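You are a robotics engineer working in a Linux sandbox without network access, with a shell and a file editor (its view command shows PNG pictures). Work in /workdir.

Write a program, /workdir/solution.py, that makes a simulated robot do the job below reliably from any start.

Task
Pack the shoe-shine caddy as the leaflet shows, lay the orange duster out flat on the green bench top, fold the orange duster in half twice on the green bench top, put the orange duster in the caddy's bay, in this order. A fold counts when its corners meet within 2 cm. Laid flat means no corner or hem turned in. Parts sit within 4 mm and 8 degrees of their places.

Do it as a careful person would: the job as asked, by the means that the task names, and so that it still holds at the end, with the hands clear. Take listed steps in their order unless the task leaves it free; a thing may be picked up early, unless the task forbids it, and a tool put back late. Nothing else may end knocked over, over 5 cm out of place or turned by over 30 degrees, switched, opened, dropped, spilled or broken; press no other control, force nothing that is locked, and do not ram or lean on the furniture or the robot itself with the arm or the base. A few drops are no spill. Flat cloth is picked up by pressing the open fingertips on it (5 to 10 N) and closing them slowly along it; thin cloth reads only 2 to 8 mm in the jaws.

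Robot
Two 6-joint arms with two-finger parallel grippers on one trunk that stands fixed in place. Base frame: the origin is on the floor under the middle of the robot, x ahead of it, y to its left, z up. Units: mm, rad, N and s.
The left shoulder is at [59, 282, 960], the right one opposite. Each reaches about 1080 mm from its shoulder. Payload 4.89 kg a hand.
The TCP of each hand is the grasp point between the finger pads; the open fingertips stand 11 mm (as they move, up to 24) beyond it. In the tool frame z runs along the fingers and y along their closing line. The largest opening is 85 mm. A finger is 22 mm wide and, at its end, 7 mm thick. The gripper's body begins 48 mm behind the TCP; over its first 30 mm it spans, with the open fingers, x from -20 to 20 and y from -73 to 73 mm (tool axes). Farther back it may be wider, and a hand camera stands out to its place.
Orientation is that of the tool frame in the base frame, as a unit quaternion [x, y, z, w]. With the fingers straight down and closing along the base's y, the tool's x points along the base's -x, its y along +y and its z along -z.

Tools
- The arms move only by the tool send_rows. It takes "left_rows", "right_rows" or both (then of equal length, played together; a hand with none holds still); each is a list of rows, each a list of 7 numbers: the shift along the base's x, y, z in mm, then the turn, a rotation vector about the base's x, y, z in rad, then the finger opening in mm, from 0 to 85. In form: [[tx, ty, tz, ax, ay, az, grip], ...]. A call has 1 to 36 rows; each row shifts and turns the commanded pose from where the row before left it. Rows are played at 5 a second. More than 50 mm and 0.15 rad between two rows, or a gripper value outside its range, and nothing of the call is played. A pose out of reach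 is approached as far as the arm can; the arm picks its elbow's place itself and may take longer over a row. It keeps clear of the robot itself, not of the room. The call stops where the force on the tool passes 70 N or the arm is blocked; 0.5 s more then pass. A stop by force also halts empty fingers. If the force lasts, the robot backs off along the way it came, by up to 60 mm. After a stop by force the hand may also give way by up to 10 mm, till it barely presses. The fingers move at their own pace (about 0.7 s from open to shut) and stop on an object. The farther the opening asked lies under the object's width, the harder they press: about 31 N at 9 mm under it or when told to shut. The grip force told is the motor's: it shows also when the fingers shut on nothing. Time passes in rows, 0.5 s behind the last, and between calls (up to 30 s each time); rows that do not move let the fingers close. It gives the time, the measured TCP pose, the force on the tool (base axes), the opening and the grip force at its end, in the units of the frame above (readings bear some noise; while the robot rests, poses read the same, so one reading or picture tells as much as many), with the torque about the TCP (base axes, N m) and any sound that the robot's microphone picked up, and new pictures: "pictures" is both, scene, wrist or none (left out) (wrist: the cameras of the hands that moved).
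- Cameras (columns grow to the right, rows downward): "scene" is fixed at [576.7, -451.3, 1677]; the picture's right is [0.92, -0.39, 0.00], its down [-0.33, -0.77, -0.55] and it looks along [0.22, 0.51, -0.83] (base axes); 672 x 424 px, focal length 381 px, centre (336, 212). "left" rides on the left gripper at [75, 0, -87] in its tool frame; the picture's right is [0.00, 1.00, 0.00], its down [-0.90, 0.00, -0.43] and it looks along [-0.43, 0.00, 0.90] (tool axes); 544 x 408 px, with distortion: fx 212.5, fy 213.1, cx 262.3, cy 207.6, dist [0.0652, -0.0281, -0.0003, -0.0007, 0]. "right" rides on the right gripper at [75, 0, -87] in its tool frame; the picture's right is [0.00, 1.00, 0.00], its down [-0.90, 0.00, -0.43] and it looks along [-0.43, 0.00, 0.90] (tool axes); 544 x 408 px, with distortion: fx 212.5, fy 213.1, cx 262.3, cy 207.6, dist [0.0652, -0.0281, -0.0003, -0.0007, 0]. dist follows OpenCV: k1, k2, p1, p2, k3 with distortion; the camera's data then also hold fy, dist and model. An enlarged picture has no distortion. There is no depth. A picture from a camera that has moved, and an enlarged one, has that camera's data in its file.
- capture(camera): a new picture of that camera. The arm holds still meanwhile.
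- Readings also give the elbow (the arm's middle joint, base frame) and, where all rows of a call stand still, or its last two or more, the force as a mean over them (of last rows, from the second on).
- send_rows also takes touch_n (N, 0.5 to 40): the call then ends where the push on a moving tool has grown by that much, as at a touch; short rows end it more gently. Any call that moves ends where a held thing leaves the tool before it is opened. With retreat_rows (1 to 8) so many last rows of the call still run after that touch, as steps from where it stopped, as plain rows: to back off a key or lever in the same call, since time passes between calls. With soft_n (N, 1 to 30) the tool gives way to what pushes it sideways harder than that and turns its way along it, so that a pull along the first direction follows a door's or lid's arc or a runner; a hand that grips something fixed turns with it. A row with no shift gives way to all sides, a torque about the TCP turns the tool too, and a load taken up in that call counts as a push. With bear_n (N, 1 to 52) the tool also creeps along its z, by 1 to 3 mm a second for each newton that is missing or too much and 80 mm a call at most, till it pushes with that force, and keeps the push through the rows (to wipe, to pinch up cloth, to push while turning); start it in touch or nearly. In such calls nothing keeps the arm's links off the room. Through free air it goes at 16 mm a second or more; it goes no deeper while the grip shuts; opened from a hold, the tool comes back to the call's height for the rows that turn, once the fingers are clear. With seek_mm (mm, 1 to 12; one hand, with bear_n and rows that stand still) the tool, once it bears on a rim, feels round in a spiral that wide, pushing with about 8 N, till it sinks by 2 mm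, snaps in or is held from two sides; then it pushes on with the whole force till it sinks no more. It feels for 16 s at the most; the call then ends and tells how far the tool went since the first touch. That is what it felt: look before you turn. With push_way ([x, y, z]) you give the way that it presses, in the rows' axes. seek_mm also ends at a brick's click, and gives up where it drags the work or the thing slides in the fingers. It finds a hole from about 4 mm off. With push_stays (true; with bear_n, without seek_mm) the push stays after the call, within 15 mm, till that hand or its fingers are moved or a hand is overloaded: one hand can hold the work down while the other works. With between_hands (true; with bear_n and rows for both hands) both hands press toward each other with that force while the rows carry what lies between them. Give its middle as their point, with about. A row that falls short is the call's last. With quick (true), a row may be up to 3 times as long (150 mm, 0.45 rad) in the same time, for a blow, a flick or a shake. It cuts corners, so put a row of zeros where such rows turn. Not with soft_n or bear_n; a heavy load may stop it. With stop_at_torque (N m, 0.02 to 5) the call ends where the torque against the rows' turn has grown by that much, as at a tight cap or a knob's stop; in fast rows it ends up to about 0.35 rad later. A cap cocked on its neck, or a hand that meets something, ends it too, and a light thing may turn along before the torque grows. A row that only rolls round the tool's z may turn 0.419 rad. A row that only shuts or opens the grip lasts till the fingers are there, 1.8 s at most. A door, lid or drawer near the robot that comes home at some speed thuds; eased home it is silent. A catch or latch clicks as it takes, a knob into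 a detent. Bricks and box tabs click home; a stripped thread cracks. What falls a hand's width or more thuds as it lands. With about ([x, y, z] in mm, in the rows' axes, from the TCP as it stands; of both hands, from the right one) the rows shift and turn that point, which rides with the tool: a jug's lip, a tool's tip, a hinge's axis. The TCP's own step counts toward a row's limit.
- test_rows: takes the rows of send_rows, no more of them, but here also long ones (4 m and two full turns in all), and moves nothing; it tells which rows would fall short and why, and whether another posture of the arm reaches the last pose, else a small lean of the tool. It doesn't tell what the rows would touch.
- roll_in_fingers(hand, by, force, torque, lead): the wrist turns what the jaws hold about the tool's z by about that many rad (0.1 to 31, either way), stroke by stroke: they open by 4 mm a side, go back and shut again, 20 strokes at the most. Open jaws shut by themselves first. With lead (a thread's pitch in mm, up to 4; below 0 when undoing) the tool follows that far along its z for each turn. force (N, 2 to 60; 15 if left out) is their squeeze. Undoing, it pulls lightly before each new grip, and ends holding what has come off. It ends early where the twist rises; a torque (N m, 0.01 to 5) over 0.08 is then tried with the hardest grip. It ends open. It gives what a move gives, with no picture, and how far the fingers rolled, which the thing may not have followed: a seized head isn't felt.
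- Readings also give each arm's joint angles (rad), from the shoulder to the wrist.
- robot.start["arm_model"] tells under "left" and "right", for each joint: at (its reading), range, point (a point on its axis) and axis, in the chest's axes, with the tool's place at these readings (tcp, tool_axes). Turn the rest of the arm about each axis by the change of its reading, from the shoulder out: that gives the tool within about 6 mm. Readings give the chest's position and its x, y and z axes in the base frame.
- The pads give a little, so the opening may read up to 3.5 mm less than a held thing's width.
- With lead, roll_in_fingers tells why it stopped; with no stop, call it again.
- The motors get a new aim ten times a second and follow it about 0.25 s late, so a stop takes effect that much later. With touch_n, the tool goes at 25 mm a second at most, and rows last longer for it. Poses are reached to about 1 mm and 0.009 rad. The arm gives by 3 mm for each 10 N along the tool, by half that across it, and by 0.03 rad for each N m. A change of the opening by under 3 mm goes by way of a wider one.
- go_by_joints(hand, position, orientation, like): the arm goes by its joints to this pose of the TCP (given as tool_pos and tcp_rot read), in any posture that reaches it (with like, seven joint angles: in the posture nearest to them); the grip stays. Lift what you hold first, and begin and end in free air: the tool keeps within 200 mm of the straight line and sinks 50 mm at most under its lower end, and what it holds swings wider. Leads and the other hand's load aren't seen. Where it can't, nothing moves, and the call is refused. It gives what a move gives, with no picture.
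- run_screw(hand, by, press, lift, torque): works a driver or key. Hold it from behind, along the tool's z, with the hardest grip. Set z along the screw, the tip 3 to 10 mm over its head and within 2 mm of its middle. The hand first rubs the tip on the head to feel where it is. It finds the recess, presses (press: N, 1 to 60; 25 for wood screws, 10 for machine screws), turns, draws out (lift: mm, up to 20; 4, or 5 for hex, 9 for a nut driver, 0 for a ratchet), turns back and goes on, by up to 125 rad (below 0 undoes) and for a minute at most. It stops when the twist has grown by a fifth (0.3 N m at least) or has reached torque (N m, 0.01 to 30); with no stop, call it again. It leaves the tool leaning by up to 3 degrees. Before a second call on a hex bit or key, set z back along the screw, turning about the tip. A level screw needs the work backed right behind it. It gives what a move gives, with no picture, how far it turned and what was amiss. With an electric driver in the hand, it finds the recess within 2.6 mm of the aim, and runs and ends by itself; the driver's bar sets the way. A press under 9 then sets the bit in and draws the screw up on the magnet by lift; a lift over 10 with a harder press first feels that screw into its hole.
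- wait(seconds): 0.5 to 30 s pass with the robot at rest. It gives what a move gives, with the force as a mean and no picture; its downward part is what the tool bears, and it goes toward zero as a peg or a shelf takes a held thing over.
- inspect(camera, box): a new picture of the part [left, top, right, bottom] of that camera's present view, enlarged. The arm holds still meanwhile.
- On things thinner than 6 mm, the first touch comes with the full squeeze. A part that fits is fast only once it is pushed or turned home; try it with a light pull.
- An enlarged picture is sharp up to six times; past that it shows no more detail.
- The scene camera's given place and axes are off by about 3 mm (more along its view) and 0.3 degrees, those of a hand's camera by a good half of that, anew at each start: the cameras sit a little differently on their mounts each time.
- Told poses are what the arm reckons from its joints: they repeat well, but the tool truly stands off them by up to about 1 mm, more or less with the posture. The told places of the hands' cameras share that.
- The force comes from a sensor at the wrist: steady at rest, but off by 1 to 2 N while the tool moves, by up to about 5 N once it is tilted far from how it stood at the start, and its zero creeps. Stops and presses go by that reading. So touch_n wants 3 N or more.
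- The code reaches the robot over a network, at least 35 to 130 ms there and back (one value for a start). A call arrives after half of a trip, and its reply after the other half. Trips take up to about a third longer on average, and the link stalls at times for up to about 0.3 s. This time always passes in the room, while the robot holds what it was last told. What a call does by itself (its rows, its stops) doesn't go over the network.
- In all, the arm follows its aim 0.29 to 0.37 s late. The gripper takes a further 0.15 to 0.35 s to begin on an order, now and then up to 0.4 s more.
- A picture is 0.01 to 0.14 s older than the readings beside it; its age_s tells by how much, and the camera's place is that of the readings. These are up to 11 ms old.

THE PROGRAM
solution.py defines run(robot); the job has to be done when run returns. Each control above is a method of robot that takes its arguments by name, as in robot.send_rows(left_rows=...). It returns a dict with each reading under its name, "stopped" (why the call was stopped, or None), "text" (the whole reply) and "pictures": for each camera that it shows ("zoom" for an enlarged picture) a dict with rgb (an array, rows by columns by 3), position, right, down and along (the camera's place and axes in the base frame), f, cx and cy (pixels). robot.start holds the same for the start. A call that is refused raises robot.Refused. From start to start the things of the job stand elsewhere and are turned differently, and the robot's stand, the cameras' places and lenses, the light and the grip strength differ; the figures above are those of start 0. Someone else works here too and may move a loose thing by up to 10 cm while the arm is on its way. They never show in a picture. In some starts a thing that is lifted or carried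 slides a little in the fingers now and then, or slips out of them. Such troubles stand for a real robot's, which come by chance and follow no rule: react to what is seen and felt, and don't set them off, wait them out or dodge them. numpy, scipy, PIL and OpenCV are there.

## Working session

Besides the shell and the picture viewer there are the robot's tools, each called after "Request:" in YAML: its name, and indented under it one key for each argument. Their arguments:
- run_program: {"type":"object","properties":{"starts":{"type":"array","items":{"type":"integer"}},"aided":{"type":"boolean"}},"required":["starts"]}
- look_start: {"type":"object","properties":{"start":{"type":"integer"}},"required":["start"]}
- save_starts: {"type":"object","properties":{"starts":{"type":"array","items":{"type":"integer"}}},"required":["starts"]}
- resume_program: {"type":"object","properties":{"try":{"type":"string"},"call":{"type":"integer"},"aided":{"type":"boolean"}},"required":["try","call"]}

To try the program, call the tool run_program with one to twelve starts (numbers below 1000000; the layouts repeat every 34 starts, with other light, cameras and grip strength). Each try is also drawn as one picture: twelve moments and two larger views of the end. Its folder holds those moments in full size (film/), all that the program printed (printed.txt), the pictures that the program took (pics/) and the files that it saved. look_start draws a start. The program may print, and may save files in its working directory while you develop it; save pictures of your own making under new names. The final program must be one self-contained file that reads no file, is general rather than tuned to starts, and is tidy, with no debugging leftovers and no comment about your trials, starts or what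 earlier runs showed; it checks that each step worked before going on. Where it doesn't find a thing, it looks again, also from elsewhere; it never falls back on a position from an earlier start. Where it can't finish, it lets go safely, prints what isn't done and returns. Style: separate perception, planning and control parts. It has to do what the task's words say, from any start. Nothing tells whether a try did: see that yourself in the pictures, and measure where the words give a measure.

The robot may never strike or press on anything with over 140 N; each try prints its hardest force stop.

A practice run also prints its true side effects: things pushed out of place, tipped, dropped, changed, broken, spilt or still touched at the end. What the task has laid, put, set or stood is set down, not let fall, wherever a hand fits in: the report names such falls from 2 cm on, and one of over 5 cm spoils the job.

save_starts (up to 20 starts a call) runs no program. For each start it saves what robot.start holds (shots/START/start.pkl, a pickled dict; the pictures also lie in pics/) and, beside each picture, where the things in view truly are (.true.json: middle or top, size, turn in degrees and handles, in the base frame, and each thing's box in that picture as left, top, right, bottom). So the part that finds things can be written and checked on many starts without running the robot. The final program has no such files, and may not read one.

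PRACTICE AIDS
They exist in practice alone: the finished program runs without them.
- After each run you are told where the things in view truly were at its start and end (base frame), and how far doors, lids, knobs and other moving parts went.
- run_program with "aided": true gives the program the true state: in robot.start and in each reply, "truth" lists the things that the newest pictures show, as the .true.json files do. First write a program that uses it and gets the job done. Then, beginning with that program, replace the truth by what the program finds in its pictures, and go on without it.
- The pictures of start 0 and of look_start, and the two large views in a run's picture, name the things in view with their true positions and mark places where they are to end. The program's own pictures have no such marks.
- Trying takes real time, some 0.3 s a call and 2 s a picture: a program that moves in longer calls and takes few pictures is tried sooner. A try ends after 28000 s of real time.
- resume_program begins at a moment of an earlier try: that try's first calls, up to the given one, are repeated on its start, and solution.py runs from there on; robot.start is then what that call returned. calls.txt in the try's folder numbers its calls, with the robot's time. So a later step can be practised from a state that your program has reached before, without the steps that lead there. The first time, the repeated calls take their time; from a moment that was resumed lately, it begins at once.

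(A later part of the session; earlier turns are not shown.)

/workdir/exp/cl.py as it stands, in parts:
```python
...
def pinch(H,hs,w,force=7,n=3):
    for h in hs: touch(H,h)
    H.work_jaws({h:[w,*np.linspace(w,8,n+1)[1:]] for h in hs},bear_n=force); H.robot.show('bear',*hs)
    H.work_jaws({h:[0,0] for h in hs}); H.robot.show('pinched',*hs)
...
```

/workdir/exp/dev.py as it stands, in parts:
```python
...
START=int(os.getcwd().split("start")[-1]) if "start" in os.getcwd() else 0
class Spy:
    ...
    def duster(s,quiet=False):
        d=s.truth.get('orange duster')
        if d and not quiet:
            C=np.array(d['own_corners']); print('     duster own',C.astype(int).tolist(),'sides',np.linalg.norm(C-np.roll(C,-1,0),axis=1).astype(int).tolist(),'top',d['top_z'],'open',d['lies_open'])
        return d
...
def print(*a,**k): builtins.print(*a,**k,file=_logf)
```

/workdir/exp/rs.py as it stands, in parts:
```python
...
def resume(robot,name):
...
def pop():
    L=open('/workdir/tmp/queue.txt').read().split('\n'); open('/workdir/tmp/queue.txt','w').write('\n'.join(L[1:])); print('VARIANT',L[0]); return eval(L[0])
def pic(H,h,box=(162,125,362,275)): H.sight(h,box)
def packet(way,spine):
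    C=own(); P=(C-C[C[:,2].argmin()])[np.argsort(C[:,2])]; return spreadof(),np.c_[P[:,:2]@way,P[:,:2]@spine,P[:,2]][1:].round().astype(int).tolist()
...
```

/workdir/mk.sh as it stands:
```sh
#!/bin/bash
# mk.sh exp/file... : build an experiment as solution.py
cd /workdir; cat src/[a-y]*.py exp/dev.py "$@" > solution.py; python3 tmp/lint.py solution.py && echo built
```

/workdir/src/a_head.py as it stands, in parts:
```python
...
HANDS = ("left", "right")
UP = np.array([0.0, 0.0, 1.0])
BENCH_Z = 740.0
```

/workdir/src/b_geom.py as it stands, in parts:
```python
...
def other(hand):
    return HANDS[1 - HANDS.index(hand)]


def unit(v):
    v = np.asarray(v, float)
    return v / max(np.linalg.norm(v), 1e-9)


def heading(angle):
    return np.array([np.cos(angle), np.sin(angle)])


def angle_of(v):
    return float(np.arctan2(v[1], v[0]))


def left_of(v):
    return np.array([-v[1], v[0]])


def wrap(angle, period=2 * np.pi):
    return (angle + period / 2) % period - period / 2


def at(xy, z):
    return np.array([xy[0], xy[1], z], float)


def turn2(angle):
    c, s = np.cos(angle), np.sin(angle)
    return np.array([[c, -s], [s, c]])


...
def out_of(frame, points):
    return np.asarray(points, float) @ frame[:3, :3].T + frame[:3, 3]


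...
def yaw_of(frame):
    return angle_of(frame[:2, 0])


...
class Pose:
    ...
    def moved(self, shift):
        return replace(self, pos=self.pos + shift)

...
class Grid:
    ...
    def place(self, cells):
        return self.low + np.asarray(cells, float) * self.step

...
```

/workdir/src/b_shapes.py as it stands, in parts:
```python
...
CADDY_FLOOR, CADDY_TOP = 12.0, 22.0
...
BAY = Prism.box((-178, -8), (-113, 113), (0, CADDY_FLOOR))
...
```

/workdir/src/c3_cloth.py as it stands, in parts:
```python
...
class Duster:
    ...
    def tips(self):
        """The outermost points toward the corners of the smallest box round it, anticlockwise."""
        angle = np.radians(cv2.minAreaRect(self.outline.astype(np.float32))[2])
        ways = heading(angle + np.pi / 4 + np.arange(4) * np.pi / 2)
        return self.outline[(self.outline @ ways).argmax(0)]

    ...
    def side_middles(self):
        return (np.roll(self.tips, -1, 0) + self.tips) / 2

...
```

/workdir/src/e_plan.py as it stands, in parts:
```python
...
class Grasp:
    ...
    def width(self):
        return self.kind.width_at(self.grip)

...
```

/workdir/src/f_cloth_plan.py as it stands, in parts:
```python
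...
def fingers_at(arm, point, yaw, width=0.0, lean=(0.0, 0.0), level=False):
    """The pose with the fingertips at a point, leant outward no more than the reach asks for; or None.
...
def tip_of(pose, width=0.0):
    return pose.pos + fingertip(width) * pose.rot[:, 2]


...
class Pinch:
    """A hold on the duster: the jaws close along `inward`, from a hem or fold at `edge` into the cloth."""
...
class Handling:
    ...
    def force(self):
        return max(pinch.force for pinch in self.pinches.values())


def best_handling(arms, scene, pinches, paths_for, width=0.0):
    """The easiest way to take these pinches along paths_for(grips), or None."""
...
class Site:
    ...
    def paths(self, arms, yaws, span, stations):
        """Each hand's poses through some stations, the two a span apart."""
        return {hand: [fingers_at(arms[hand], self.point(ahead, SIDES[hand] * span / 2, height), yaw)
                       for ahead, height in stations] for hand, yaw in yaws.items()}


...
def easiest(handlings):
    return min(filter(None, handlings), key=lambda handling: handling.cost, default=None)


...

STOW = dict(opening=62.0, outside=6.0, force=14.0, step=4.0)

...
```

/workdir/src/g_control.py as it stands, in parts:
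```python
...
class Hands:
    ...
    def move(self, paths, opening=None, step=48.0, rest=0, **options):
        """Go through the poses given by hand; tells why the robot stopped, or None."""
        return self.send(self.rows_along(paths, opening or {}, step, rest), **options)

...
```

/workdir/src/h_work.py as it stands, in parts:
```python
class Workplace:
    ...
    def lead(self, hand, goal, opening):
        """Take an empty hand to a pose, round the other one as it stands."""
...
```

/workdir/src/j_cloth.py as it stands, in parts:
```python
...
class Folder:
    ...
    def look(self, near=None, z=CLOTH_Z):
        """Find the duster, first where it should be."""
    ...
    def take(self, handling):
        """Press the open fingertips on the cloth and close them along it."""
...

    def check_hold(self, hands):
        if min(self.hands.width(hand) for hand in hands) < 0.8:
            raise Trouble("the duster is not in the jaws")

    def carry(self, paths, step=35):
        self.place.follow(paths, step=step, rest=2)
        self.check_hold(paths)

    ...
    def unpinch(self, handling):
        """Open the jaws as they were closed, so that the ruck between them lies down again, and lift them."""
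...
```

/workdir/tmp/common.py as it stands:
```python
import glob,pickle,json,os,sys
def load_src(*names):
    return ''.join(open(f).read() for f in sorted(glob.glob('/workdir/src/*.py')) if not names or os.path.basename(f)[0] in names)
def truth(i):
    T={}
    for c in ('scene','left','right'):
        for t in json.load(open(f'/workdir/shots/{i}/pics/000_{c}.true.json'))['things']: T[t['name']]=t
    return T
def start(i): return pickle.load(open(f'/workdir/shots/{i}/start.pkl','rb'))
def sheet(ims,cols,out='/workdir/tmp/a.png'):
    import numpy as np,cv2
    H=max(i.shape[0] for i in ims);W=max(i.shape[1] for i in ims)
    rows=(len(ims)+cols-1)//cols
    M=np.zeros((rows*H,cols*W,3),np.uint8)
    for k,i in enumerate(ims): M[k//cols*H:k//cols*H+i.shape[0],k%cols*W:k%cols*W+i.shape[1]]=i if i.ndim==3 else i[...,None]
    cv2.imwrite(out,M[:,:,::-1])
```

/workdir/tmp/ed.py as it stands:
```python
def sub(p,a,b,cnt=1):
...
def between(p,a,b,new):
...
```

Request:
resume_program:
  try: "042_start2"
  call: 126
  aided: true

```text
start 2: the program ran to its end; ended at 385 s after 38 calls; force stops 0; side effects: none; picture: runs/056_start2/film.png
truly, at the start (base frame, mm): black wax tin middle [794.0, -361.0, 753.0], turned -137.0 degrees; brown wax tin middle [656.0, -253.0, 753.0], turned -10.0 degrees; cream wax tin middle [1048.0, -280.0, 753.0], turned -107.0 degrees; black dauber middle [892.0, -260.0, 768.0], turned 122.0 degrees; brown dauber middle [695.0, -320.0, 768.0], turned 143.0 degrees; cream dauber middle [676.0, -435.0, 768.0], turned 160.0 degrees; blue cream pot middle [750.0, -489.0, 763.0], turned -116.0 degrees; red cream pot middle [625.0, -330.0, 763.0], turned 87.0 degrees; black buffing brush middle [774.0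, -265.0, 758.0], turned 3.0 degrees; brown buffing brush middle [920.0, -412.0, 758.0], turned 37.0 degrees; orange duster middle [789.0, 240.0, 755.0], its own corners [[868.0, 308.0, 745.0], [863.0, 229.0, 741.0], [800.0, 120.0, 774.0], [672.0, 299.0, 745.0]], 37% lying open; green bench top top [930.0, 100.0, 740.0], turned -90.0 degrees; caddy's bay top [702.0, -10.0, 752.0], turned -90.0 degrees; shoe-shine caddy middle [795.0, -10.0, 758.0], turned -90.0 degrees
truly, at the end (base frame, mm): black wax tin middle [794.0, -361.0, 753.0], turned -137.0 degrees; brown wax tin middle [656.0, -253.0, 753.0], turned -10.0 degrees; cream wax tin middle [1048.0, -280.0, 753.0], turned -107.0 degrees; black dauber middle [892.0, -260.0, 768.0], turned 122.0 degrees; brown dauber middle [695.0, -320.0, 768.0], turned 143.0 degrees; cream dauber middle [676.0, -435.0, 768.0], turned 160.0 degrees; blue cream pot middle [750.0, -489.0, 763.0], turned -116.0 degrees; red cream pot middle [625.0, -330.0, 763.0], turned 87.0 degrees; black buffing brush middle [774.0, -265.0, 758.0], turned 3.0 degrees; brown buffing brush middle [920.0, -412.0, 758.0], turned 37.0 degrees; orange duster middle [701.0, -13.0, 763.0], its own corners [[752.0, 24.0, 753.0], [767.0, 39.0, 770.0], [768.0, 39.0, 774.0], [757.0, 19.0, 757.0]], 22% lying open; green bench top top [930.0, 100.0, 740.0], turned -90.0 degrees; caddy's bay top [702.0, -10.0, 752.0], turned -90.0 degrees; shoe-shine caddy middle [795.0, -10.0, 758.0], turned -90.0 degrees
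```

Request:
resume_program:
  try: "042_start2"
  call: 126
  aided: true

```text
start 2: the program ran to its end; ended at 385 s after 37 calls; force stops 0; side effects: none; picture: runs/057_start2/film.png
truly, at the start (base frame, mm): black wax tin middle [794.0, -361.0, 753.0], turned -137.0 degrees; brown wax tin middle [656.0, -253.0, 753.0], turned -10.0 degrees; cream wax tin middle [1048.0, -280.0, 753.0], turned -107.0 degrees; black dauber middle [892.0, -260.0, 768.0], turned 122.0 degrees; brown dauber middle [695.0, -320.0, 768.0], turned 143.0 degrees; cream dauber middle [676.0, -435.0, 768.0], turned 160.0 degrees; blue cream pot middle [750.0, -489.0, 763.0], turned -116.0 degrees; red cream pot middle [625.0, -330.0, 763.0], turned 87.0 degrees; black buffing brush middle [774.0, -265.0, 758.0], turned 3.0 degrees; brown buffing brush middle [920.0, -412.0, 758.0], turned 37.0 degrees; orange duster middle [789.0, 240.0, 755.0], its own corners [[868.0, 308.0, 745.0], [863.0, 229.0, 741.0], [800.0, 120.0, 774.0], [672.0, 299.0, 745.0]], 37% lying open; green bench top top [930.0, 100.0, 740.0], turned -90.0 degrees; caddy's bay top [702.0, -10.0, 752.0], turned -90.0 degrees; shoe-shine caddy middle [795.0, -10.0, 758.0], turned -90.0 degrees
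truly, at the end (base frame, mm): black wax tin middle [794.0, -361.0, 753.0], turned -137.0 degrees; brown wax tin middle [656.0, -253.0, 753.0], turned -10.0 degrees; cream wax tin middle [1048.0, -280.0, 753.0], turned -107.0 degrees; black dauber middle [892.0, -260.0, 768.0], turned 122.0 degrees; brown dauber middle [695.0, -320.0, 768.0], turned 143.0 degrees; cream dauber middle [676.0, -435.0, 768.0], turned 160.0 degrees; blue cream pot middle [750.0, -489.0, 763.0], turned -116.0 degrees; red cream pot middle [625.0, -330.0, 763.0], turned 87.0 degrees; black buffing brush middle [774.0, -265.0, 758.0], turned 3.0 degrees; brown buffing brush middle [920.0, -412.0, 758.0], turned 37.0 degrees; orange duster middle [712.0, 21.0, 765.0], its own corners [[761.0, 87.0, 753.0], [762.0, 90.0, 754.0], [761.0, 99.0, 755.0], [754.0, 87.0, 754.0]], 22% lying open; green bench top top [930.0, 100.0, 740.0], turned -90.0 degrees; caddy's bay top [702.0, -10.0, 752.0], turned -90.0 degrees; shoe-shine caddy middle [795.0, -10.0, 758.0], turned -90.0 degrees
```

```bash
cd /workdir; cat runs/05{4..7}_start2/dev.txt | grep -v "^real\|seen share\|pinched"; cat tmp/zs.py; python3 tmp/zs.py 4 300 054_start2:1: 055_start2:1: 056_start2:1: 057_start2:1:
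```

```text
VARIANT dict(side='D',shift=15)
[8 315] closed w8.8 g17 F14
lifted left 7.2
laid 7.2 [-0.8 -0.1  4.7]
STOWED corner spread 29 [[-3, 17, 0], [5, 3, 13], [3, 0, 23]]
SMOOTH corner spread 51 [[27, -8, 0], [-1, -18, 0], [47, -5, 12]]
SMOOTH corner spread 58 [[36, -16, 0], [-1, -16, 0], [56, -16, 5]]
VARIANT dict(side='D',shift=0,opening=58)
[8 314] closed w13.2 g20 F13
lifted left 12.0
laid 11.2 [ 0.1 -0.5  0.2]
STOWED corner spread 133 [[115, -66, 10], [18, -21, 11], [111, -61, 12]]
SMOOTH corner spread 132 [[121, 53, 10], [12, 14, 11], [118, 49, 11]]
      call 36 send_rows stopped in row 3 (left hand): the held thing left the tool; the commanded p
SMOOTH corner spread 127 [[10, 16, 7], [115, 52, 11], [113, 48, 11]]
VARIANT dict(side='D',shift=-22)
[8 312] closed w16.4 g12 F14
lifted left 8.0
laid 8.4 [-1.  -0.3  5.2]
STOWED corner spread 28 [[-9, -11, 2], [15, -13, 16], [12, -14, 18]]
SMOOTH corner spread 28 [[-3, 3, 2], [22, 8, 13], [20, 10, 15]]
SMOOTH corner spread 30 [[-5, 5, 4], [15, 15, 17], [15, 16, 21]]
VARIANT dict(side='D',shift=35,opening=50)
[8 313] closed w10.8 g19 F14
lifted left 6.8
laid 6.8 [ 0.2 -0.9  3.4]
STOWED corner spread 34 [[21, 5, 3], [-11, -1, 14], [-6, 5, 19]]
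SMOOTH corner spread 14 [[4, -6, 5], [3, 4, 10], [9, 2, 11]]
SMOOTH corner spread 14 [[3, 1, 1], [0, -7, 1], [12, 0, 2]]
from common import *
import cv2,numpy as np
# zs.py cols w run...: sheet of the zoom pictures
cols,w=int(sys.argv[1]),int(sys.argv[2]); ims=[]
for r in sys.argv[3:]:
    r,_,sl=r.partition(':')
    for d in sorted(glob.glob(f'/workdir/runs/{r}')):
        Z=[p for n,c,p,t in pickle.load(open(d+'/log.pkl','rb')) if c=='zoom']
        Z=eval(f'Z[{sl or ":"}]')[:cols]
        ims+=[cv2.resize(p['rgb'],(w,w*3//4),interpolation=cv2.INTER_AREA) for p in Z]+[np.zeros((w*3//4,w,3),np.uint8)]*(cols-len(Z))
sheet(ims,cols)
```

View /workdir/tmp/a.png

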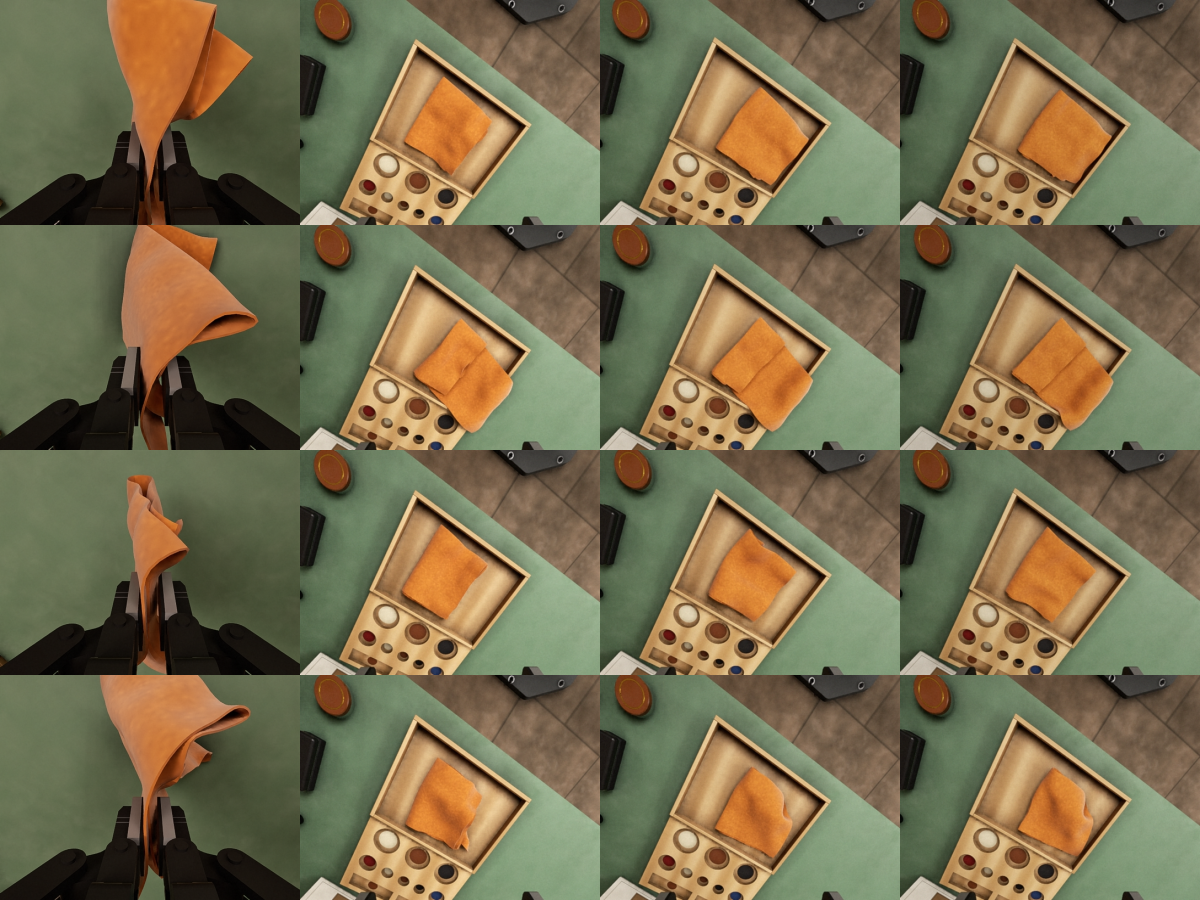

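```bash
cd /workdir; for r in runs/04{2..9}_start2 runs/05{0..3}_start2; do echo $r; cat $r/dev.txt | grep -v "^real\|seen share\|pinched"; done; python3 tmp/zs.py 4 300 050_start2 051_start2 052_start2 053_start2
```

```text
runs/042_start2
VARIANT dict(ends=slice(0,1),sweep=0,pitch=.8,shift=12)
[8 247] closed w8.0 g14 F11
lifted 6.4
laid 6.0
FOLD2 corner spread 17 [[9, -3, 1], [6, 6, 7], [0, 7, 12]] [0.5 0.9]
SMOOTH corner spread 17 [[9, -3, 1], [6, 6, 7], [0, 6, 12]]
SMOOTH corner spread 13 [[8, -5, 1], [6, 1, 8], [1, 4, 8]]
runs/043_start2
VARIANT dict(ends=slice(1,2),sweep=0,pitch=.8,shift=12)
[8 244] closed w5.2 g14 F11
lifted 3.2
laid 2.8
FOLD2 corner spread 151 [[8, 5, 0], [-110, 98, 21], [6, 2, 27]] [-0.5 -0.9]
SMOOTH corner spread 141 [[9, 5, 0], [7, 3, 25], [-93, 100, 28]]
SMOOTH corner spread 149 [[8, 7, 0], [13, 0, 10], [-97, 100, 25]]
runs/044_start2
VARIANT dict(ends=slice(0,1),shift=20)
[8 244] closed w6.8 g17 F12
lifted 5.6
laid 5.6
FOLD2 corner spread 21 [[9, -3, 1], [6, 9, 5], [0, 9, 16]] [0.5 0.9]
SMOOTH corner spread 20 [[8, -4, 1], [5, 6, 7], [0, 8, 15]]
SMOOTH corner spread 14 [[8, -5, 2], [1, 6, 8], [5, 3, 9]]
runs/045_start2
VARIANT dict(ends=slice(1,2),shift=20)
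[8 244] closed w8.0 g18 F10
lifted 4.0
laid 3.6
FOLD2 corner spread 30 [[7, 2, 0], [-22, -4, 8], [6, -6, 17]] [-0.5 -0.9]
SMOOTH corner spread 31 [[6, 3, 0], [-23, -3, 6], [8, -5, 11]]
SMOOTH corner spread 24 [[7, 4, 0], [-14, -6, 4], [9, -4, 6]]
runs/046_start2
VARIANT dict(opening=56,force=11,step=1.2,fine=3.6)
levers ['19@12N', '24@11N', '15@13N']
[9 247] closed w8.8 g20 F12
  END 1 lifted 5.6
levers ['-0@12N', '14@11N', '14@12N']
[23 266] closed w8.0 g20 F12
  END 0 lifted 5.6
runs/047_start2
VARIANT dict(opening=56,force=24,step=1.2,fine=3.6)
levers ['10@21N', '3@24N', '13@24N']
[9 249] closed w11.2 g19 F25
GAVE UP a hand fell short of its goal
runs/048_start2
VARIANT dict(opening=64,force=24,step=1.6,fine=3.6)
levers ['-2@20N', '1@23N', '7@22N']
[9 249] closed w13.2 g20 F23
GAVE UP a hand fell short of its goal
runs/049_start2
VARIANT dict(opening=51,force=24,step=0.3,fine=3.6)
levers ['18@20N', '5@23N', '8@24N']
[9 251] closed w14.0 g10 F24
[10 253] closed w7.2 g16 F22
  END 1 lifted 3.6
levers ['5@22N', '-0@23N', '1@23N']
[24 276] closed w4.0 g20 F25
  END 0 lifted 3.2
runs/050_start2
VARIANT dict(side='A')
levers ['-13@13N', '1@11N', '9@13N']
[9 314] closed w14.4 g16 F13
lifted left 13.6
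laid 13.6 [ 0.2 -0.3  1.6]
STOWED corner spread 32 [[-17, -1, 0], [14, -6, 0], [-17, 2, 1]]
runs/051_start2
VARIANT dict(side='B')
levers ['-25@14N', '-21@14N', '9@13N']
[9 315] closed w12.4 g18 F14
lifted left 10.8
laid 7.6 [ 0.  -0.7  0.4]
STOWED corner spread 56 [[-29, 6, 0], [22, 17, 0], [-26, -1, 22]]
runs/052_start2
VARIANT dict(side='D',shift=15)
levers ['5@14N', '1@14N', '13@16N']
[9 316] closed w13.2 g12 F16
[10 317] closed w12.0 g19 F15
lifted left 6.8
laid 6.8 [ 0.3 -1.1  1.9]
STOWED corner spread 23 [[7, -6, 2], [11, 0, 13], [6, -3, 22]]
runs/053_start2
VARIANT dict(side='C',shift=15)
levers ['9@14N', '-5@16N', '17@14N']
[9 316] closed w14.4 g12 F14
lifted left 10.0
laid 8.8 [0.2 0.1 1.7]
STOWED corner spread 30 [[-13, 26, 6], [-1, 16, 14], [1, 16, 22]]
```

View /workdir/tmp/a.png

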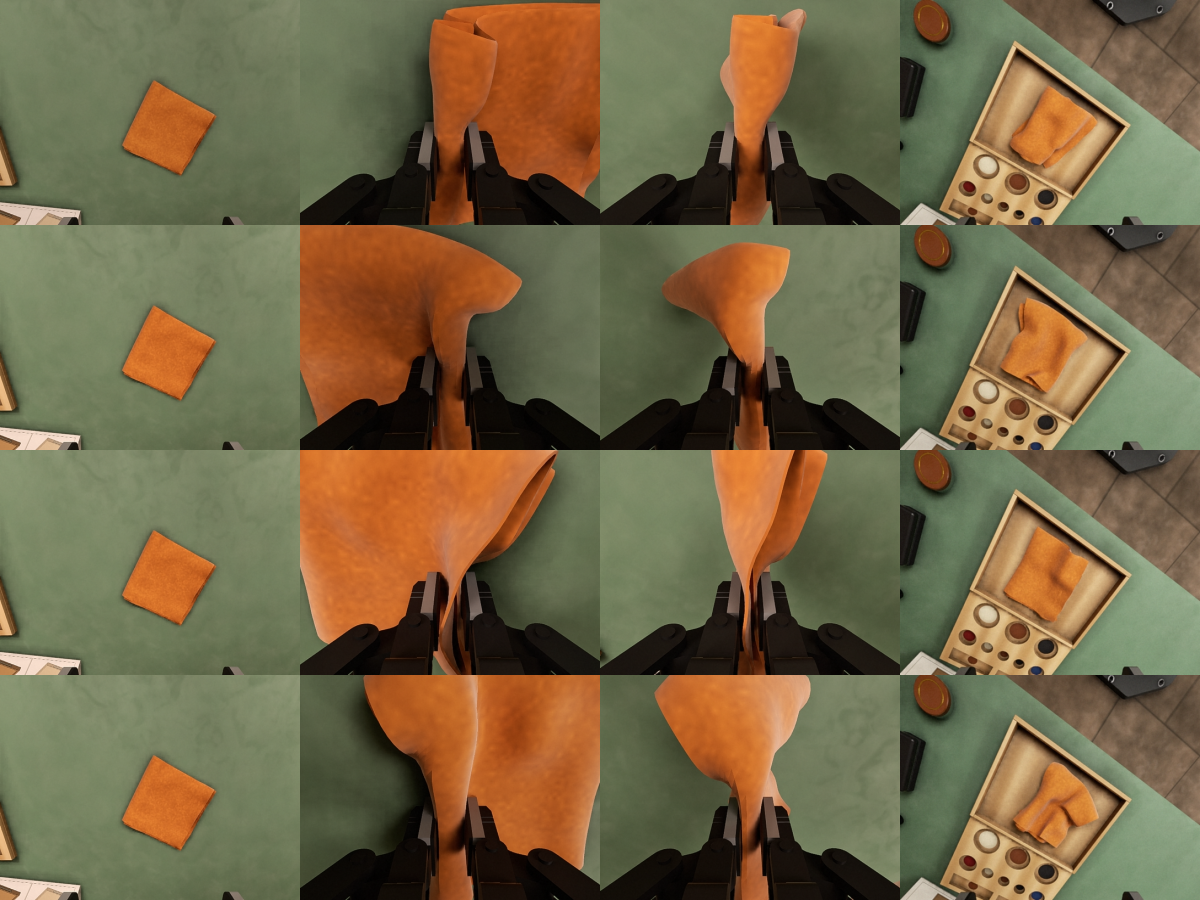

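```bash
cd /workdir; cat src/g_control.py src/h_work.py; cat src/a_head.py; cat tmp/ed.py
```

```text
# ======================================================================================
# Control
# ======================================================================================

class Trouble(Exception):
    """A step that did not go as planned."""


class NoWay(Trouble):
    """A move that was not begun, as nothing clear leads there."""


class Hands:
    """Moves the two hands along straight lines between poses and keeps their readings."""

    ROWS_A_CALL = 36

    def __init__(self, robot):
        self.robot = robot
        self.reading = robot.start
        self.arms = {hand: Arm(robot.start, hand) for hand in HANDS}
        self.mounts = {}
        self.opening = {hand: 0.0 if self.squeeze(hand) > 5 else min(self.width(hand), 85.0)
                        for hand in HANDS}

    def pose(self, hand):
        return self.arms[hand].pose_from(self.reading, hand)

    def width(self, hand):
        return self.reading[hand + "_gripper_width"]

    def squeeze(self, hand):
        return self.reading[hand + "_gripper_force"]

    def force(self, hand):
        return np.array(self.reading.get(hand + "_mean force", self.reading[hand + "_force"]))

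    def send(self, rows, **options):
        """Play rows given by hand; tells why the robot stopped, or None."""
        count = len(next(iter(rows.values())))
        for first in range(0, count, self.ROWS_A_CALL):
            part = {hand + "_rows": np.round(some[first:first + self.ROWS_A_CALL], 4).tolist()
                    for hand, some in rows.items()}
            self.reading = self.robot.send_rows(**part, **options)
            for hand in rows:
                self.opening[hand] = part[hand + "_rows"][-1][6]
            if self.reading["stopped"]:
                return self.reading["stopped"]
        return None

    def rows_along(self, paths, opening, step, rest):
        """Rows that take each hand through its poses, all hands in step."""
        poses = {hand: [self.pose(hand)] for hand in paths}
        for goals in zip(*paths.values()):
            legs = {hand: (poses[hand][-1], goal) for hand, goal in zip(paths, goals)}
            count = max(max(np.linalg.norm(b.pos - a.pos) / step, a.turn_to(b) / 0.14)
                        for a, b in legs.values())
            count = max(1, int(np.ceil(count)))
            for hand, (a, b) in legs.items():
                poses[hand] += [a.toward(b, (i + 1) / count) for i in range(count)]
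        rows = {}
        for hand, line in poses.items():
            grip = opening.get(hand, self.opening[hand])
            line = line + [line[-1]] * rest
            rows[hand] = np.array([[*(b.pos - a.pos), *Rotation.from_matrix(b.rot @ a.rot.T).as_rotvec(), grip]
                                   for a, b in zip(line, line[1:])])
        return rows

    def move(self, paths, opening=None, step=48.0, rest=0, **options):
        """Go through the poses given by hand; tells why the robot stopped, or None."""
        return self.send(self.rows_along(paths, opening or {}, step, rest), **options)

    def work_jaws(self, openings, **options):
        """Go through the openings given by hand, standing still."""
        return self.send({hand: np.array([[0, 0, 0, 0, 0, 0, w] for w in widths], float)
                          for hand, widths in openings.items()}, **options)

    def sight(self, hand, box=None):
        """What a hand's camera shows, all of it or a box enlarged."""
        if box is None:
            picture = self.robot.capture(camera=hand)["pictures"][hand]
        else:
            picture = self.robot.inspect(camera=hand, box=[int(v) for v in box])["pictures"]["zoom"]
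        sight = Sight(picture, self.mounts.get(hand, np.eye(4)))
        for piece in finger_pieces(self.width(hand)):
            sight.cover(sight.hidden, out_of(self.pose(hand).frame, piece.corners))
        return sight

    def close_up(self, hand, points):
        """An enlarged sight that takes in these points."""
        lens = self.robot.start["pictures"][hand]
        start = self.arms[hand].pose_from(self.robot.start, hand)
        view = View(lens)
        pixels = view.project(out_of(start.frame, into(self.pose(hand).frame, points)))
        low, high = np.clip([pixels.min(0), pixels.max(0)], 0, view.size)
        size = view.size * np.clip(((high - low) / view.size).max(), 0.2, 1.0)
        corner = np.clip((low + high - size) / 2, 0, view.size - size)
        return self.sight(hand, [*corner, *(corner + size)])


class Workplace:
    """Leads the hands round the things on the bench and keeps the scene up to date."""

    FREE_OF_FINGERS = (100, 0, 425, 243)

    def __init__(self, robot):
        self.hands = Hands(robot)
        self.arms = self.hands.arms
        self.scene = Scene([Part(kind, colour) for kind in LEAFLET_ORDER for colour in kind.colours])

    def obstacles(self, hand, but=None):
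        """What a hand has to keep clear of once the other one is parked."""
        return obstacles_for(self.arms, self.scene, hand, but)

    def follow(self, paths, **options):
        """Go through poses in free air."""
        stop = self.hands.move(paths, **options)
        if stop or any(np.linalg.norm(self.hands.pose(hand).pos - way[-1].pos) > 14 for hand, way in paths.items()):
            raise Trouble(stop or "a hand fell short of its goal")

    def lead(self, hand, goal, opening):
        """Take an empty hand to a pose, round the other one as it stands."""
        arm, start = self.arms[hand], self.hands.pose(hand)
        if np.linalg.norm(start.pos - goal.pos) < 3 and start.turn_to(goal) < 0.03:
            return
        obstacles = obstacles_for(self.arms, self.scene, hand, other_at=self.hands.pose(other(hand)))
        way = plan_way(arm, start, goal, max(opening, self.hands.width(hand)), obstacles)
        if way is None:
            raise NoWay(f"no clear way for the {hand} hand")
        self.follow({hand: way}, opening={hand: opening}, rest=1)

    def park(self, hand):
        self.lead(hand, parked_pose(self.arms[hand], self.scene), 85.0)

    def travel(self, hand, goal, opening=85.0):
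        """Take an empty hand to a pose, the other one out of its way."""
        self.park(other(hand))
        self.lead(hand, goal, opening)

    def bring(self, goals, opening):
        """Take one empty hand or both to their poses."""
        first, *second = sorted(goals, key=lambda hand: np.linalg.norm(self.hands.pose(hand).pos - goals[hand].pos))
        self.travel(first, goals[first], opening)
        for hand in second:
            self.lead(hand, goals[hand], opening)

    def rise(self, hand, by):
        """Draw a hand straight up, and toward its shoulder where it could not reach otherwise."""
        arm, pose = self.arms[hand], self.hands.pose(hand)
        inward = at(unit((arm.base - pose.pos)[:2]), 0)
        ways = [[pose.moved(30 * UP), pose.moved(by * UP + back * inward)] for back in (0, 15, -15, 40)]
        self.hands.move({hand: next((way for way in ways if arm.reaches(way[-1])), ways[0][:1])}, step=25)

    def go_to_look(self, hand, target, distance, turn=0.0):
        """Bring a hand's camera over a point; tells whether the arm can do that."""
        poses = look_poses(self.arms[hand], at(target, BENCH_Z), distance, self.obstacles(hand), turn)
        for pose in itertools.islice(poses, 0, 7, 3):
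            try:
                self.travel(hand, pose)
                return True
            except NoWay:
                continue
        return False

    def look(self, hand, target, distance, turn=0.0):
        """Sights from over a point: one, or none where the arm can't get there."""
        return [self.hands.sight(hand, self.FREE_OF_FINGERS)] if self.go_to_look(hand, target, distance, turn) else []

    def nearer_hand(self, xy):
        return min(HANDS, key=lambda hand: np.linalg.norm(self.arms[hand].base[:2] - xy[:2]) + 120 * (hand == "left"))

    def get_bearings(self):
        """Find the caddy, the bench and the leaflet from high above."""
        scene, sights = self.scene, []
        targets = [(540, -80), (720, -120), (450, -130), (600, 100), (850, 0)]
        while targets and scene.caddy is None:
            if self.go_to_look("right", targets.pop(0), 560, turn=-0.4):
                sights.append(self.hands.sight("right"))
                caddy, found = find_caddy(sights[-1]) or (None, 0.0)
                if found > 0.8:
                    scene.caddy = caddy
        if scene.caddy is None:
            raise Trouble("the caddy is not to be seen")
        for spot in ((170, 0, 0), (-100, -330, 0)):
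            scene.bench = find_bench(sights)
            if self.go_to_look("right", out_of(scene.caddy, spot), 520, turn=-0.3):
                sights.append(self.hands.sight("right"))
        scene.bench = find_bench(sights)
        scene.leaflet = min(filter(None, (find_leaflet(sight, scene) for sight in sights)),
                            key=lambda pieces: pieces[0][1].half_width, default=[])

    def calibrate(self, hand):
        """Learn how a hand's camera sits by looking at the caddy from several sides."""
        if hand in self.hands.mounts:
            return
        target = out_of(self.scene.caddy, (60, 0, 0))
        for _ in range(2):
            sights = [sight for distance, turn in ((260, -1.9), (400, 0.0), (260, 1.4))
                      for sight in self.look(hand, target, distance, turn)]
            mount, caddy, found = fit_mount(sights, self.scene.caddy)
            if len(sights) > 1 and found > 0.6:
                self.hands.mounts[hand], self.scene.caddy = mount, caddy
                return
            self.refind_caddy(hand)
        raise Trouble(f"the {hand} camera can't make out the caddy")

    def refind_caddy(self, hand):
        for distance, turn in ((480, 0.0), (560, 0.8)):
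            if self.go_to_look(hand, out_of(self.scene.caddy, (-60, 0, 0)), distance, turn):
                caddy, found = find_caddy(self.hands.sight(hand)) or (None, 0.0)
                if found > 0.65:
                    self.scene.caddy = caddy
                    return
        raise Trouble("the caddy is lost from sight")

    def check_parts(self, sight):
        """Forget the places of loose parts that the sight shows not to be there."""
        for part in self.scene.loose:
            shown = None if part.frame is None else top_shown(sight, part.kind, part.frame)
            if shown is not None and shown < 0.75:
                part.frame = None

    def survey(self):
        """Search the bench for the loose parts whose place is not known, beside the caddy first."""
        scene, sights = self.scene, []
        rounds = [[(-110, -260), (-110, -430), (70, -430), (220, -370), (90, -240)],
                  [(0, -330), (-100, 0), (120, 0), (300, -250), (-100, 260), (150, 260)]]
        for spots in rounds:
            for spot in spots:
                target = out_of(scene.caddy, at(spot, 0))
                hand = "right" if spot[1] <= 0 else "left"
                self.calibrate(hand)
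                sights += self.look(hand, target, 400)
            for sight in sights:
                self.check_parts(sight)
            find_parts(sights, scene)
            if not scene.missing:
                return
"""Pack the shoe-shine caddy, spread the duster, fold it twice and put it in the bay.

Layout of this file: known shapes, geometry, perception, planning, control, the job.
Lengths are in mm, angles in rad, all in the robot's base frame unless said otherwise.
"""
import itertools
from dataclasses import dataclass, field, replace
from functools import cached_property, lru_cache

import cv2
import numpy as np
from scipy import ndimage, optimize
from scipy.spatial.transform import Rotation

HANDS = ("left", "right")
UP = np.array([0.0, 0.0, 1.0])
BENCH_Z = 740.0

def sub(p,a,b,cnt=1):
    p='/workdir/'+p.replace('../',''); s=open(p).read(); assert a in s,(p,a); open(p,'w').write(s.replace(a,b,cnt))
def between(p,a,b,new):
    p='/workdir/'+p.replace('../',''); s=open(p).read(); i=s.index(a); j=s.index(b,i+1) if b else len(s); open(p,'w').write(s[:i]+new+s[j:])
```

```bash
cd /workdir/tmp; python3 - <<'E'
from ed import *
between('src/f_cloth_plan.py','STOW = dict(',None,'''STOW = dict(slant=0.7, beyond=0.0)


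def plan_stow(arms, scene, duster, pinch):
    """Carry the folded duster to the bay by a pinch, and draw it out there, square to the walls."""
    held = pinch.edge + pinch.taken * pinch.inward
    hanging = ((duster.outline - held) @ pinch.inward).max()
    floor, lengthwise = BENCH_Z + CADDY_FLOOR, left_of(heading(yaw_of(scene.caddy)))

    def handling(hand, turn):
        back = turn2(turn) @ pinch.inward
        end = out_of(scene.caddy, at(BAY.middle, 0))[:2] + turn2(turn) @ (held - duster.tips.mean(0)) - STOW["beyond"] * back
        draw = [at(end + STOW["slant"] * min(height - 9, hanging) * back, floor + height)
                for height in (hanging + 75, hanging + 9, hanging / 2, 9)]
        lift = [at(held + ahead * pinch.inward, BENCH_Z + z) for ahead, z in ((5, 30), (0.3 * hanging, hanging), (0.3 * hanging, hanging + 90))]
        stations = [(point, 0) for point in lift] + [((lift[-1] + draw[0]) / 2, 0.5)] + [(point, 1) for point in draw]
        return best_handling(arms, scene, {hand: pinch}, lambda grips: {
            hand: [fingers_at(arms[hand], point, grips[hand].yaw + share * turn) for point, share in stations]})

    turns = wrap(yaw_of(scene.caddy) + np.arange(4) * np.pi / 2 - angle_of(duster.tips[1] - duster.tips[0]))
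    return easiest(handling(hand, turn) for hand in HANDS for turn in turns if abs(turn2(turn) @ pinch.inward @ lengthwise) > 0.5)
''')
sub('src/j_cloth.py','''    def check_hold(self, hands):''','''    def pat(self, hand, spots, z, force=12.0):
        """Press the cloth down with shut fingers, at one spot after the other."""
        hands, yaw = self.hands, self.hands.pose(hand).yaw
        for pose in filter(None, (fingers_at(self.arms[hand], at(spot, z), yaw) for spot in spots)):
            hands.move({hand: [pose.moved(45 * UP), pose.moved(22 * UP)]}, opening={hand: 8.0}, step=25)
            hands.move({hand: [pose.moved(-8 * UP)]}, step=8, touch_n=force)
            hands.move({hand: [hands.pose(hand).moved(45 * UP)]}, step=25)

    def check_hold(self, hands):''')
E
cd ..; cat > exp/x1.py <<'E'
def experiment(robot):
    F=resume(robot,f'024_start{START}'); H=F.hands; V=pop(); spine=unit(np.array([-.88,.48])); way=unit(np.array([.48,.88]))
    side=V.pop('side'); sh=V.pop('shift',0); STOW.update({k:V.pop(k) for k in list(V) if k in STOW})
    d=F.look(np.array([870.,410.])); how=dict(opening=62.,outside=6.,force=14.,step=4.)|V
    if side in 'OK':
        out=unit(way-spine)*(1 if side=='O' else -1); tip=d.tips[(d.tips@out).argmax()]; p=Pinch(tip,unit(d.tips.mean(0)-tip),**how)
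    else:
        out,to=dict(A=(-way,spine),B=(spine,-way),C=(-spine,way),D=(way,-spine))[side]; i=(d.side_middles@out).argmax()
        p=Pinch(d.side_middles[i]+sh*to,left_of(unit(d.tips[(i+1)%4]-d.tips[i])),**how)
    hd=plan_stow(F.arms,F.scene,d,p); (h,p),=hd.pinches.items()
    F.take(hd); pic(H,h,(122,110,402,320)); F.carry({h:hd.paths[h][:3]},step=25); print('lifted',h,H.width(h)); pic(H,h,(122,110,402,320))
    F.carry({h:hd.paths[h][3:]},step=25); print('laid',H.width(h),H.force(h))
    P=hd.paths[h]; w=unit((tip_of(P[-1])-tip_of(P[-3]))[:2]); hd.pinches[h]=replace(p,inward=-w); F.unpinch(hd); po=H.pose(h)
    m=out_of(F.scene.caddy,at(BAY.middle,0))[:2]
    F.look(m,758); print('STOWED',*packet(w,left_of(w)))
    F.place.lead(h,po,8.); F.pat(h,[tip_of(P[-1])[:2]+a*p.taken*w for a in (.1,.4,.7)],757); F.look(m,758); print('PAT',*packet(w,left_of(w)))
E
cat > tmp/queue.txt <<'E'
dict(side='O',opening=50,step=3,force=12)
dict(side='O',opening=64)
dict(side='K',opening=58)
dict(side='D',shift=35,opening=58)
E
./mk.sh exp/c0.py exp/rs.py exp/x1.py
```

```text
built
```

Request:
resume_program:
  try: "042_start2"
  call: 126
  aided: true

```text
start 2: the program ran to its end; ended at 342 s after 19 calls; force stops 0; side effects: none; picture: runs/058_start2/film.png
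truly, at the start (base frame, mm): black wax tin middle [794.0, -361.0, 753.0], turned -137.0 degrees; brown wax tin middle [656.0, -253.0, 753.0], turned -10.0 degrees; cream wax tin middle [1048.0, -280.0, 753.0], turned -107.0 degrees; black dauber middle [892.0, -260.0, 768.0], turned 122.0 degrees; brown dauber middle [695.0, -320.0, 768.0], turned 143.0 degrees; cream dauber middle [676.0, -435.0, 768.0], turned 160.0 degrees; blue cream pot middle [750.0, -489.0, 763.0], turned -116.0 degrees; red cream pot middle [625.0, -330.0, 763.0], turned 87.0 degrees; black buffing brush middle [774.0, -265.0, 758.0], turned 3.0 degrees; brown buffing brush middle [920.0, -412.0, 758.0], turned 37.0 degrees; orange duster middle [789.0, 240.0, 755.0], its own corners [[868.0, 308.0, 745.0], [863.0, 229.0, 741.0], [800.0, 120.0, 774.0], [672.0, 299.0, 745.0]], 37% lying open; green bench top top [930.0, 100.0, 740.0], turned -90.0 degrees; caddy's bay top [702.0, -10.0, 752.0], turned -90.0 degrees; shoe-shine caddy middle [795.0, -10.0, 758.0], turned -90.0 degrees
truly, at the end (base frame, mm): black wax tin middle [794.0, -361.0, 753.0], turned -137.0 degrees; brown wax tin middle [656.0, -253.0, 753.0], turned -10.0 degrees; cream wax tin middle [1048.0, -280.0, 753.0], turned -107.0 degrees; black dauber middle [892.0, -260.0, 768.0], turned 122.0 degrees; brown dauber middle [695.0, -320.0, 768.0], turned 143.0 degrees; cream dauber middle [676.0, -435.0, 768.0], turned 160.0 degrees; blue cream pot middle [750.0, -489.0, 763.0], turned -116.0 degrees; red cream pot middle [625.0, -330.0, 763.0], turned 87.0 degrees; black buffing brush middle [774.0, -265.0, 758.0], turned 3.0 degrees; brown buffing brush middle [920.0, -412.0, 758.0], turned 37.0 degrees; orange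 duster middle [710.0, 6.0, 757.0], its own corners [[635.0, 46.0, 754.0], [634.0, 46.0, 764.0], [638.0, 49.0, 764.0], [644.0, 47.0, 753.0]], 26% lying open; green bench top top [930.0, 100.0, 740.0], turned -90.0 degrees; caddy's bay top [702.0, -10.0, 752.0], turned -90.0 degrees; shoe-shine caddy middle [795.0, -10.0, 758.0], turned -90.0 degrees
```

Request:
resume_program:
  try: "042_start2"
  call: 126
  aided: true

```text
start 2: the program ran to its end; ended at 348 s after 20 calls; force stops 0; side effects: none; picture: runs/059_start2/film.png
truly, at the start (base frame, mm): black wax tin middle [794.0, -361.0, 753.0], turned -137.0 degrees; brown wax tin middle [656.0, -253.0, 753.0], turned -10.0 degrees; cream wax tin middle [1048.0, -280.0, 753.0], turned -107.0 degrees; black dauber middle [892.0, -260.0, 768.0], turned 122.0 degrees; brown dauber middle [695.0, -320.0, 768.0], turned 143.0 degrees; cream dauber middle [676.0, -435.0, 768.0], turned 160.0 degrees; blue cream pot middle [750.0, -489.0, 763.0], turned -116.0 degrees; red cream pot middle [625.0, -330.0, 763.0], turned 87.0 degrees; black buffing brush middle [774.0, -265.0, 758.0], turned 3.0 degrees; brown buffing brush middle [920.0, -412.0, 758.0], turned 37.0 degrees; orange duster middle [789.0, 240.0, 755.0], its own corners [[868.0, 308.0, 745.0], [863.0, 229.0, 741.0], [800.0, 120.0, 774.0], [672.0, 299.0, 745.0]], 37% lying open; green bench top top [930.0, 100.0, 740.0], turned -90.0 degrees; caddy's bay top [702.0, -10.0, 752.0], turned -90.0 degrees; shoe-shine caddy middle [795.0, -10.0, 758.0], turned -90.0 degrees
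truly, at the end (base frame, mm): black wax tin middle [794.0, -361.0, 753.0], turned -137.0 degrees; brown wax tin middle [656.0, -253.0, 753.0], turned -10.0 degrees; cream wax tin middle [1048.0, -280.0, 753.0], turned -107.0 degrees; black dauber middle [892.0, -260.0, 768.0], turned 122.0 degrees; brown dauber middle [695.0, -320.0, 768.0], turned 143.0 degrees; cream dauber middle [676.0, -435.0, 768.0], turned 160.0 degrees; blue cream pot middle [750.0, -489.0, 763.0], turned -116.0 degrees; red cream pot middle [625.0, -330.0, 763.0], turned 87.0 degrees; black buffing brush middle [774.0, -265.0, 758.0], turned 3.0 degrees; brown buffing brush middle [920.0, -412.0, 758.0], turned 37.0 degrees; orange duster middle [715.0, 0.0, 760.0], its own corners [[647.0, 44.0, 753.0], [647.0, 43.0, 756.0], [643.0, 42.0, 773.0], [660.0, 40.0, 762.0]], 25% lying open; green bench top top [930.0, 100.0, 740.0], turned -90.0 degrees; caddy's bay top [702.0, -10.0, 752.0], turned -90.0 degrees; shoe-shine caddy middle [795.0, -10.0, 758.0], turned -90.0 degrees
```

Request:
resume_program:
  try: "042_start2"
  call: 126
  aided: true

```text
start 2: the program ran to its end; ended at 347 s after 19 calls; force stops 0; side effects: none; picture: runs/060_start2/film.png
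truly, at the start (base frame, mm): black wax tin middle [794.0, -361.0, 753.0], turned -137.0 degrees; brown wax tin middle [656.0, -253.0, 753.0], turned -10.0 degrees; cream wax tin middle [1048.0, -280.0, 753.0], turned -107.0 degrees; black dauber middle [892.0, -260.0, 768.0], turned 122.0 degrees; brown dauber middle [695.0, -320.0, 768.0], turned 143.0 degrees; cream dauber middle [676.0, -435.0, 768.0], turned 160.0 degrees; blue cream pot middle [750.0, -489.0, 763.0], turned -116.0 degrees; red cream pot middle [625.0, -330.0, 763.0], turned 87.0 degrees; black buffing brush middle [774.0, -265.0, 758.0], turned 3.0 degrees; brown buffing brush middle [920.0, -412.0, 758.0], turned 37.0 degrees; orange duster middle [789.0, 240.0, 755.0], its own corners [[868.0, 308.0, 745.0], [863.0, 229.0, 741.0], [800.0, 120.0, 774.0], [672.0, 299.0, 745.0]], 37% lying open; green bench top top [930.0, 100.0, 740.0], turned -90.0 degrees; caddy's bay top [702.0, -10.0, 752.0], turned -90.0 degrees; shoe-shine caddy middle [795.0, -10.0, 758.0], turned -90.0 degrees
truly, at the end (base frame, mm): black wax tin middle [794.0, -361.0, 753.0], turned -137.0 degrees; brown wax tin middle [656.0, -253.0, 753.0], turned -10.0 degrees; cream wax tin middle [1048.0, -280.0, 753.0], turned -107.0 degrees; black dauber middle [892.0, -260.0, 768.0], turned 122.0 degrees; brown dauber middle [695.0, -320.0, 768.0], turned 143.0 degrees; blue cream pot middle [750.0, -489.0, 763.0], turned -116.0 degrees; red cream pot middle [625.0, -330.0, 763.0], turned 87.0 degrees; black buffing brush middle [774.0, -265.0, 758.0], turned 3.0 degrees; brown buffing brush middle [920.0, -412.0, 758.0], turned 37.0 degrees; orange duster middle [718.0, -11.0, 768.0], its own corners [[692.0,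 30.0, 753.0], [683.0, 38.0, 766.0], [703.0, 52.0, 763.0], [738.0, 48.0, 764.0]], 19% lying open; green bench top top [930.0, 100.0, 740.0], turned -90.0 degrees; caddy's bay top [702.0, -10.0, 752.0], turned -90.0 degrees; shoe-shine caddy middle [795.0, -10.0, 758.0], turned -90.0 degrees; leaflet middle [1124.0, 19.0, 873.0], turned -98.0 degrees
```

Request:
resume_program:
  try: "042_start2"
  call: 126
  aided: true

```text
start 2: the program ran to its end; ended at 340 s after 19 calls; force stops 0; side effects: none; picture: runs/061_start2/film.png
truly, at the start (base frame, mm): black wax tin middle [794.0, -361.0, 753.0], turned -137.0 degrees; brown wax tin middle [656.0, -253.0, 753.0], turned -10.0 degrees; cream wax tin middle [1048.0, -280.0, 753.0], turned -107.0 degrees; black dauber middle [892.0, -260.0, 768.0], turned 122.0 degrees; brown dauber middle [695.0, -320.0, 768.0], turned 143.0 degrees; cream dauber middle [676.0, -435.0, 768.0], turned 160.0 degrees; blue cream pot middle [750.0, -489.0, 763.0], turned -116.0 degrees; red cream pot middle [625.0, -330.0, 763.0], turned 87.0 degrees; black buffing brush middle [774.0, -265.0, 758.0], turned 3.0 degrees; brown buffing brush middle [920.0, -412.0, 758.0], turned 37.0 degrees; orange duster middle [789.0, 240.0, 755.0], its own corners [[868.0, 308.0, 745.0], [863.0, 229.0, 741.0], [800.0, 120.0, 774.0], [672.0, 299.0, 745.0]], 37% lying open; green bench top top [930.0, 100.0, 740.0], turned -90.0 degrees; caddy's bay top [702.0, -10.0, 752.0], turned -90.0 degrees; shoe-shine caddy middle [795.0, -10.0, 758.0], turned -90.0 degrees
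truly, at the end (base frame, mm): black wax tin middle [794.0, -361.0, 753.0], turned -137.0 degrees; brown wax tin middle [656.0, -253.0, 753.0], turned -10.0 degrees; cream wax tin middle [1048.0, -280.0, 753.0], turned -107.0 degrees; black dauber middle [892.0, -260.0, 768.0], turned 122.0 degrees; brown dauber middle [695.0, -320.0, 768.0], turned 143.0 degrees; blue cream pot middle [750.0, -489.0, 763.0], turned -116.0 degrees; red cream pot middle [625.0, -330.0, 763.0], turned 87.0 degrees; black buffing brush middle [774.0, -265.0, 758.0], turned 3.0 degrees; brown buffing brush middle [920.0, -412.0, 758.0], turned 37.0 degrees; orange duster middle [712.0, -14.0, 760.0], its own corners [[770.0, 25.0, 754.0], [766.0, 36.0, 761.0], [773.0, 34.0, 783.0], [772.0, 36.0, 763.0]], 25% lying open; green bench top top [930.0, 100.0, 740.0], turned -90.0 degrees; caddy's bay top [702.0, -10.0, 752.0], turned -90.0 degrees; shoe-shine caddy middle [795.0, -10.0, 758.0], turned -90.0 degrees; leaflet middle [1124.0, 19.0, 873.0], turned -98.0 degrees
```

```bash
cd /workdir; cat runs/0{58..61}_start2/dev.txt | grep -v "^real\|seen share\|pinched"; python3 tmp/zs.py 4 300 058_start2:1: 059_start2:1: 060_start2:1: 061_start2:1:
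```

```text
VARIANT dict(side='O',opening=50,step=3,force=12)
[8 314] closed w4.8 g20 F13
lifted left 4.0
laid 4.4 [ 0.8 -1.   2.9]
STOWED corner spread 15 [[6, 7, 1], [6, 8, 11], [6, 3, 11]]
      call 19 send_rows left hand out of reach, approached as far as the arm can: row 14 (row 14: t
GAVE UP a hand fell short of its goal
VARIANT dict(side='O',opening=64)
[8 319] closed w6.0 g9 F16
[9 320] closed w4.8 g19 F13
lifted left 4.4
laid 4.4 [1.1 1.1 5. ]
STOWED corner spread 20 [[-1, 1, 3], [-12, -6, 9], [1, 4, 20]]
      call 20 send_rows left hand out of reach, approached as far as the arm can: row 13 (row 13: t
GAVE UP a hand fell short of its goal
VARIANT dict(side='K',opening=58)
[8 314] closed w3.6 g20 F14
lifted left 3.2
laid 3.2 [ 0.2 -0.8  9.3]
STOWED corner spread 56 [[-8, 23, 10], [20, 45, 11], [-12, -1, 13]]
      call 19 send_rows left hand out of reach, approached as far as the arm can: row 16 (row 16: t
GAVE UP a hand fell short of its goal
VARIANT dict(side='D',shift=35,opening=58)
[8 314] closed w8.4 g20 F13
lifted left 6.0
laid 5.6 [1.2 0.1 2.9]
STOWED corner spread 31 [[11, 4, 7], [11, -2, 9], [9, -3, 29]]
      call 19 send_rows left hand out of reach, approached as far as the arm can: row 13 (row 13: t
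GAVE UP a hand fell short of its goal
```

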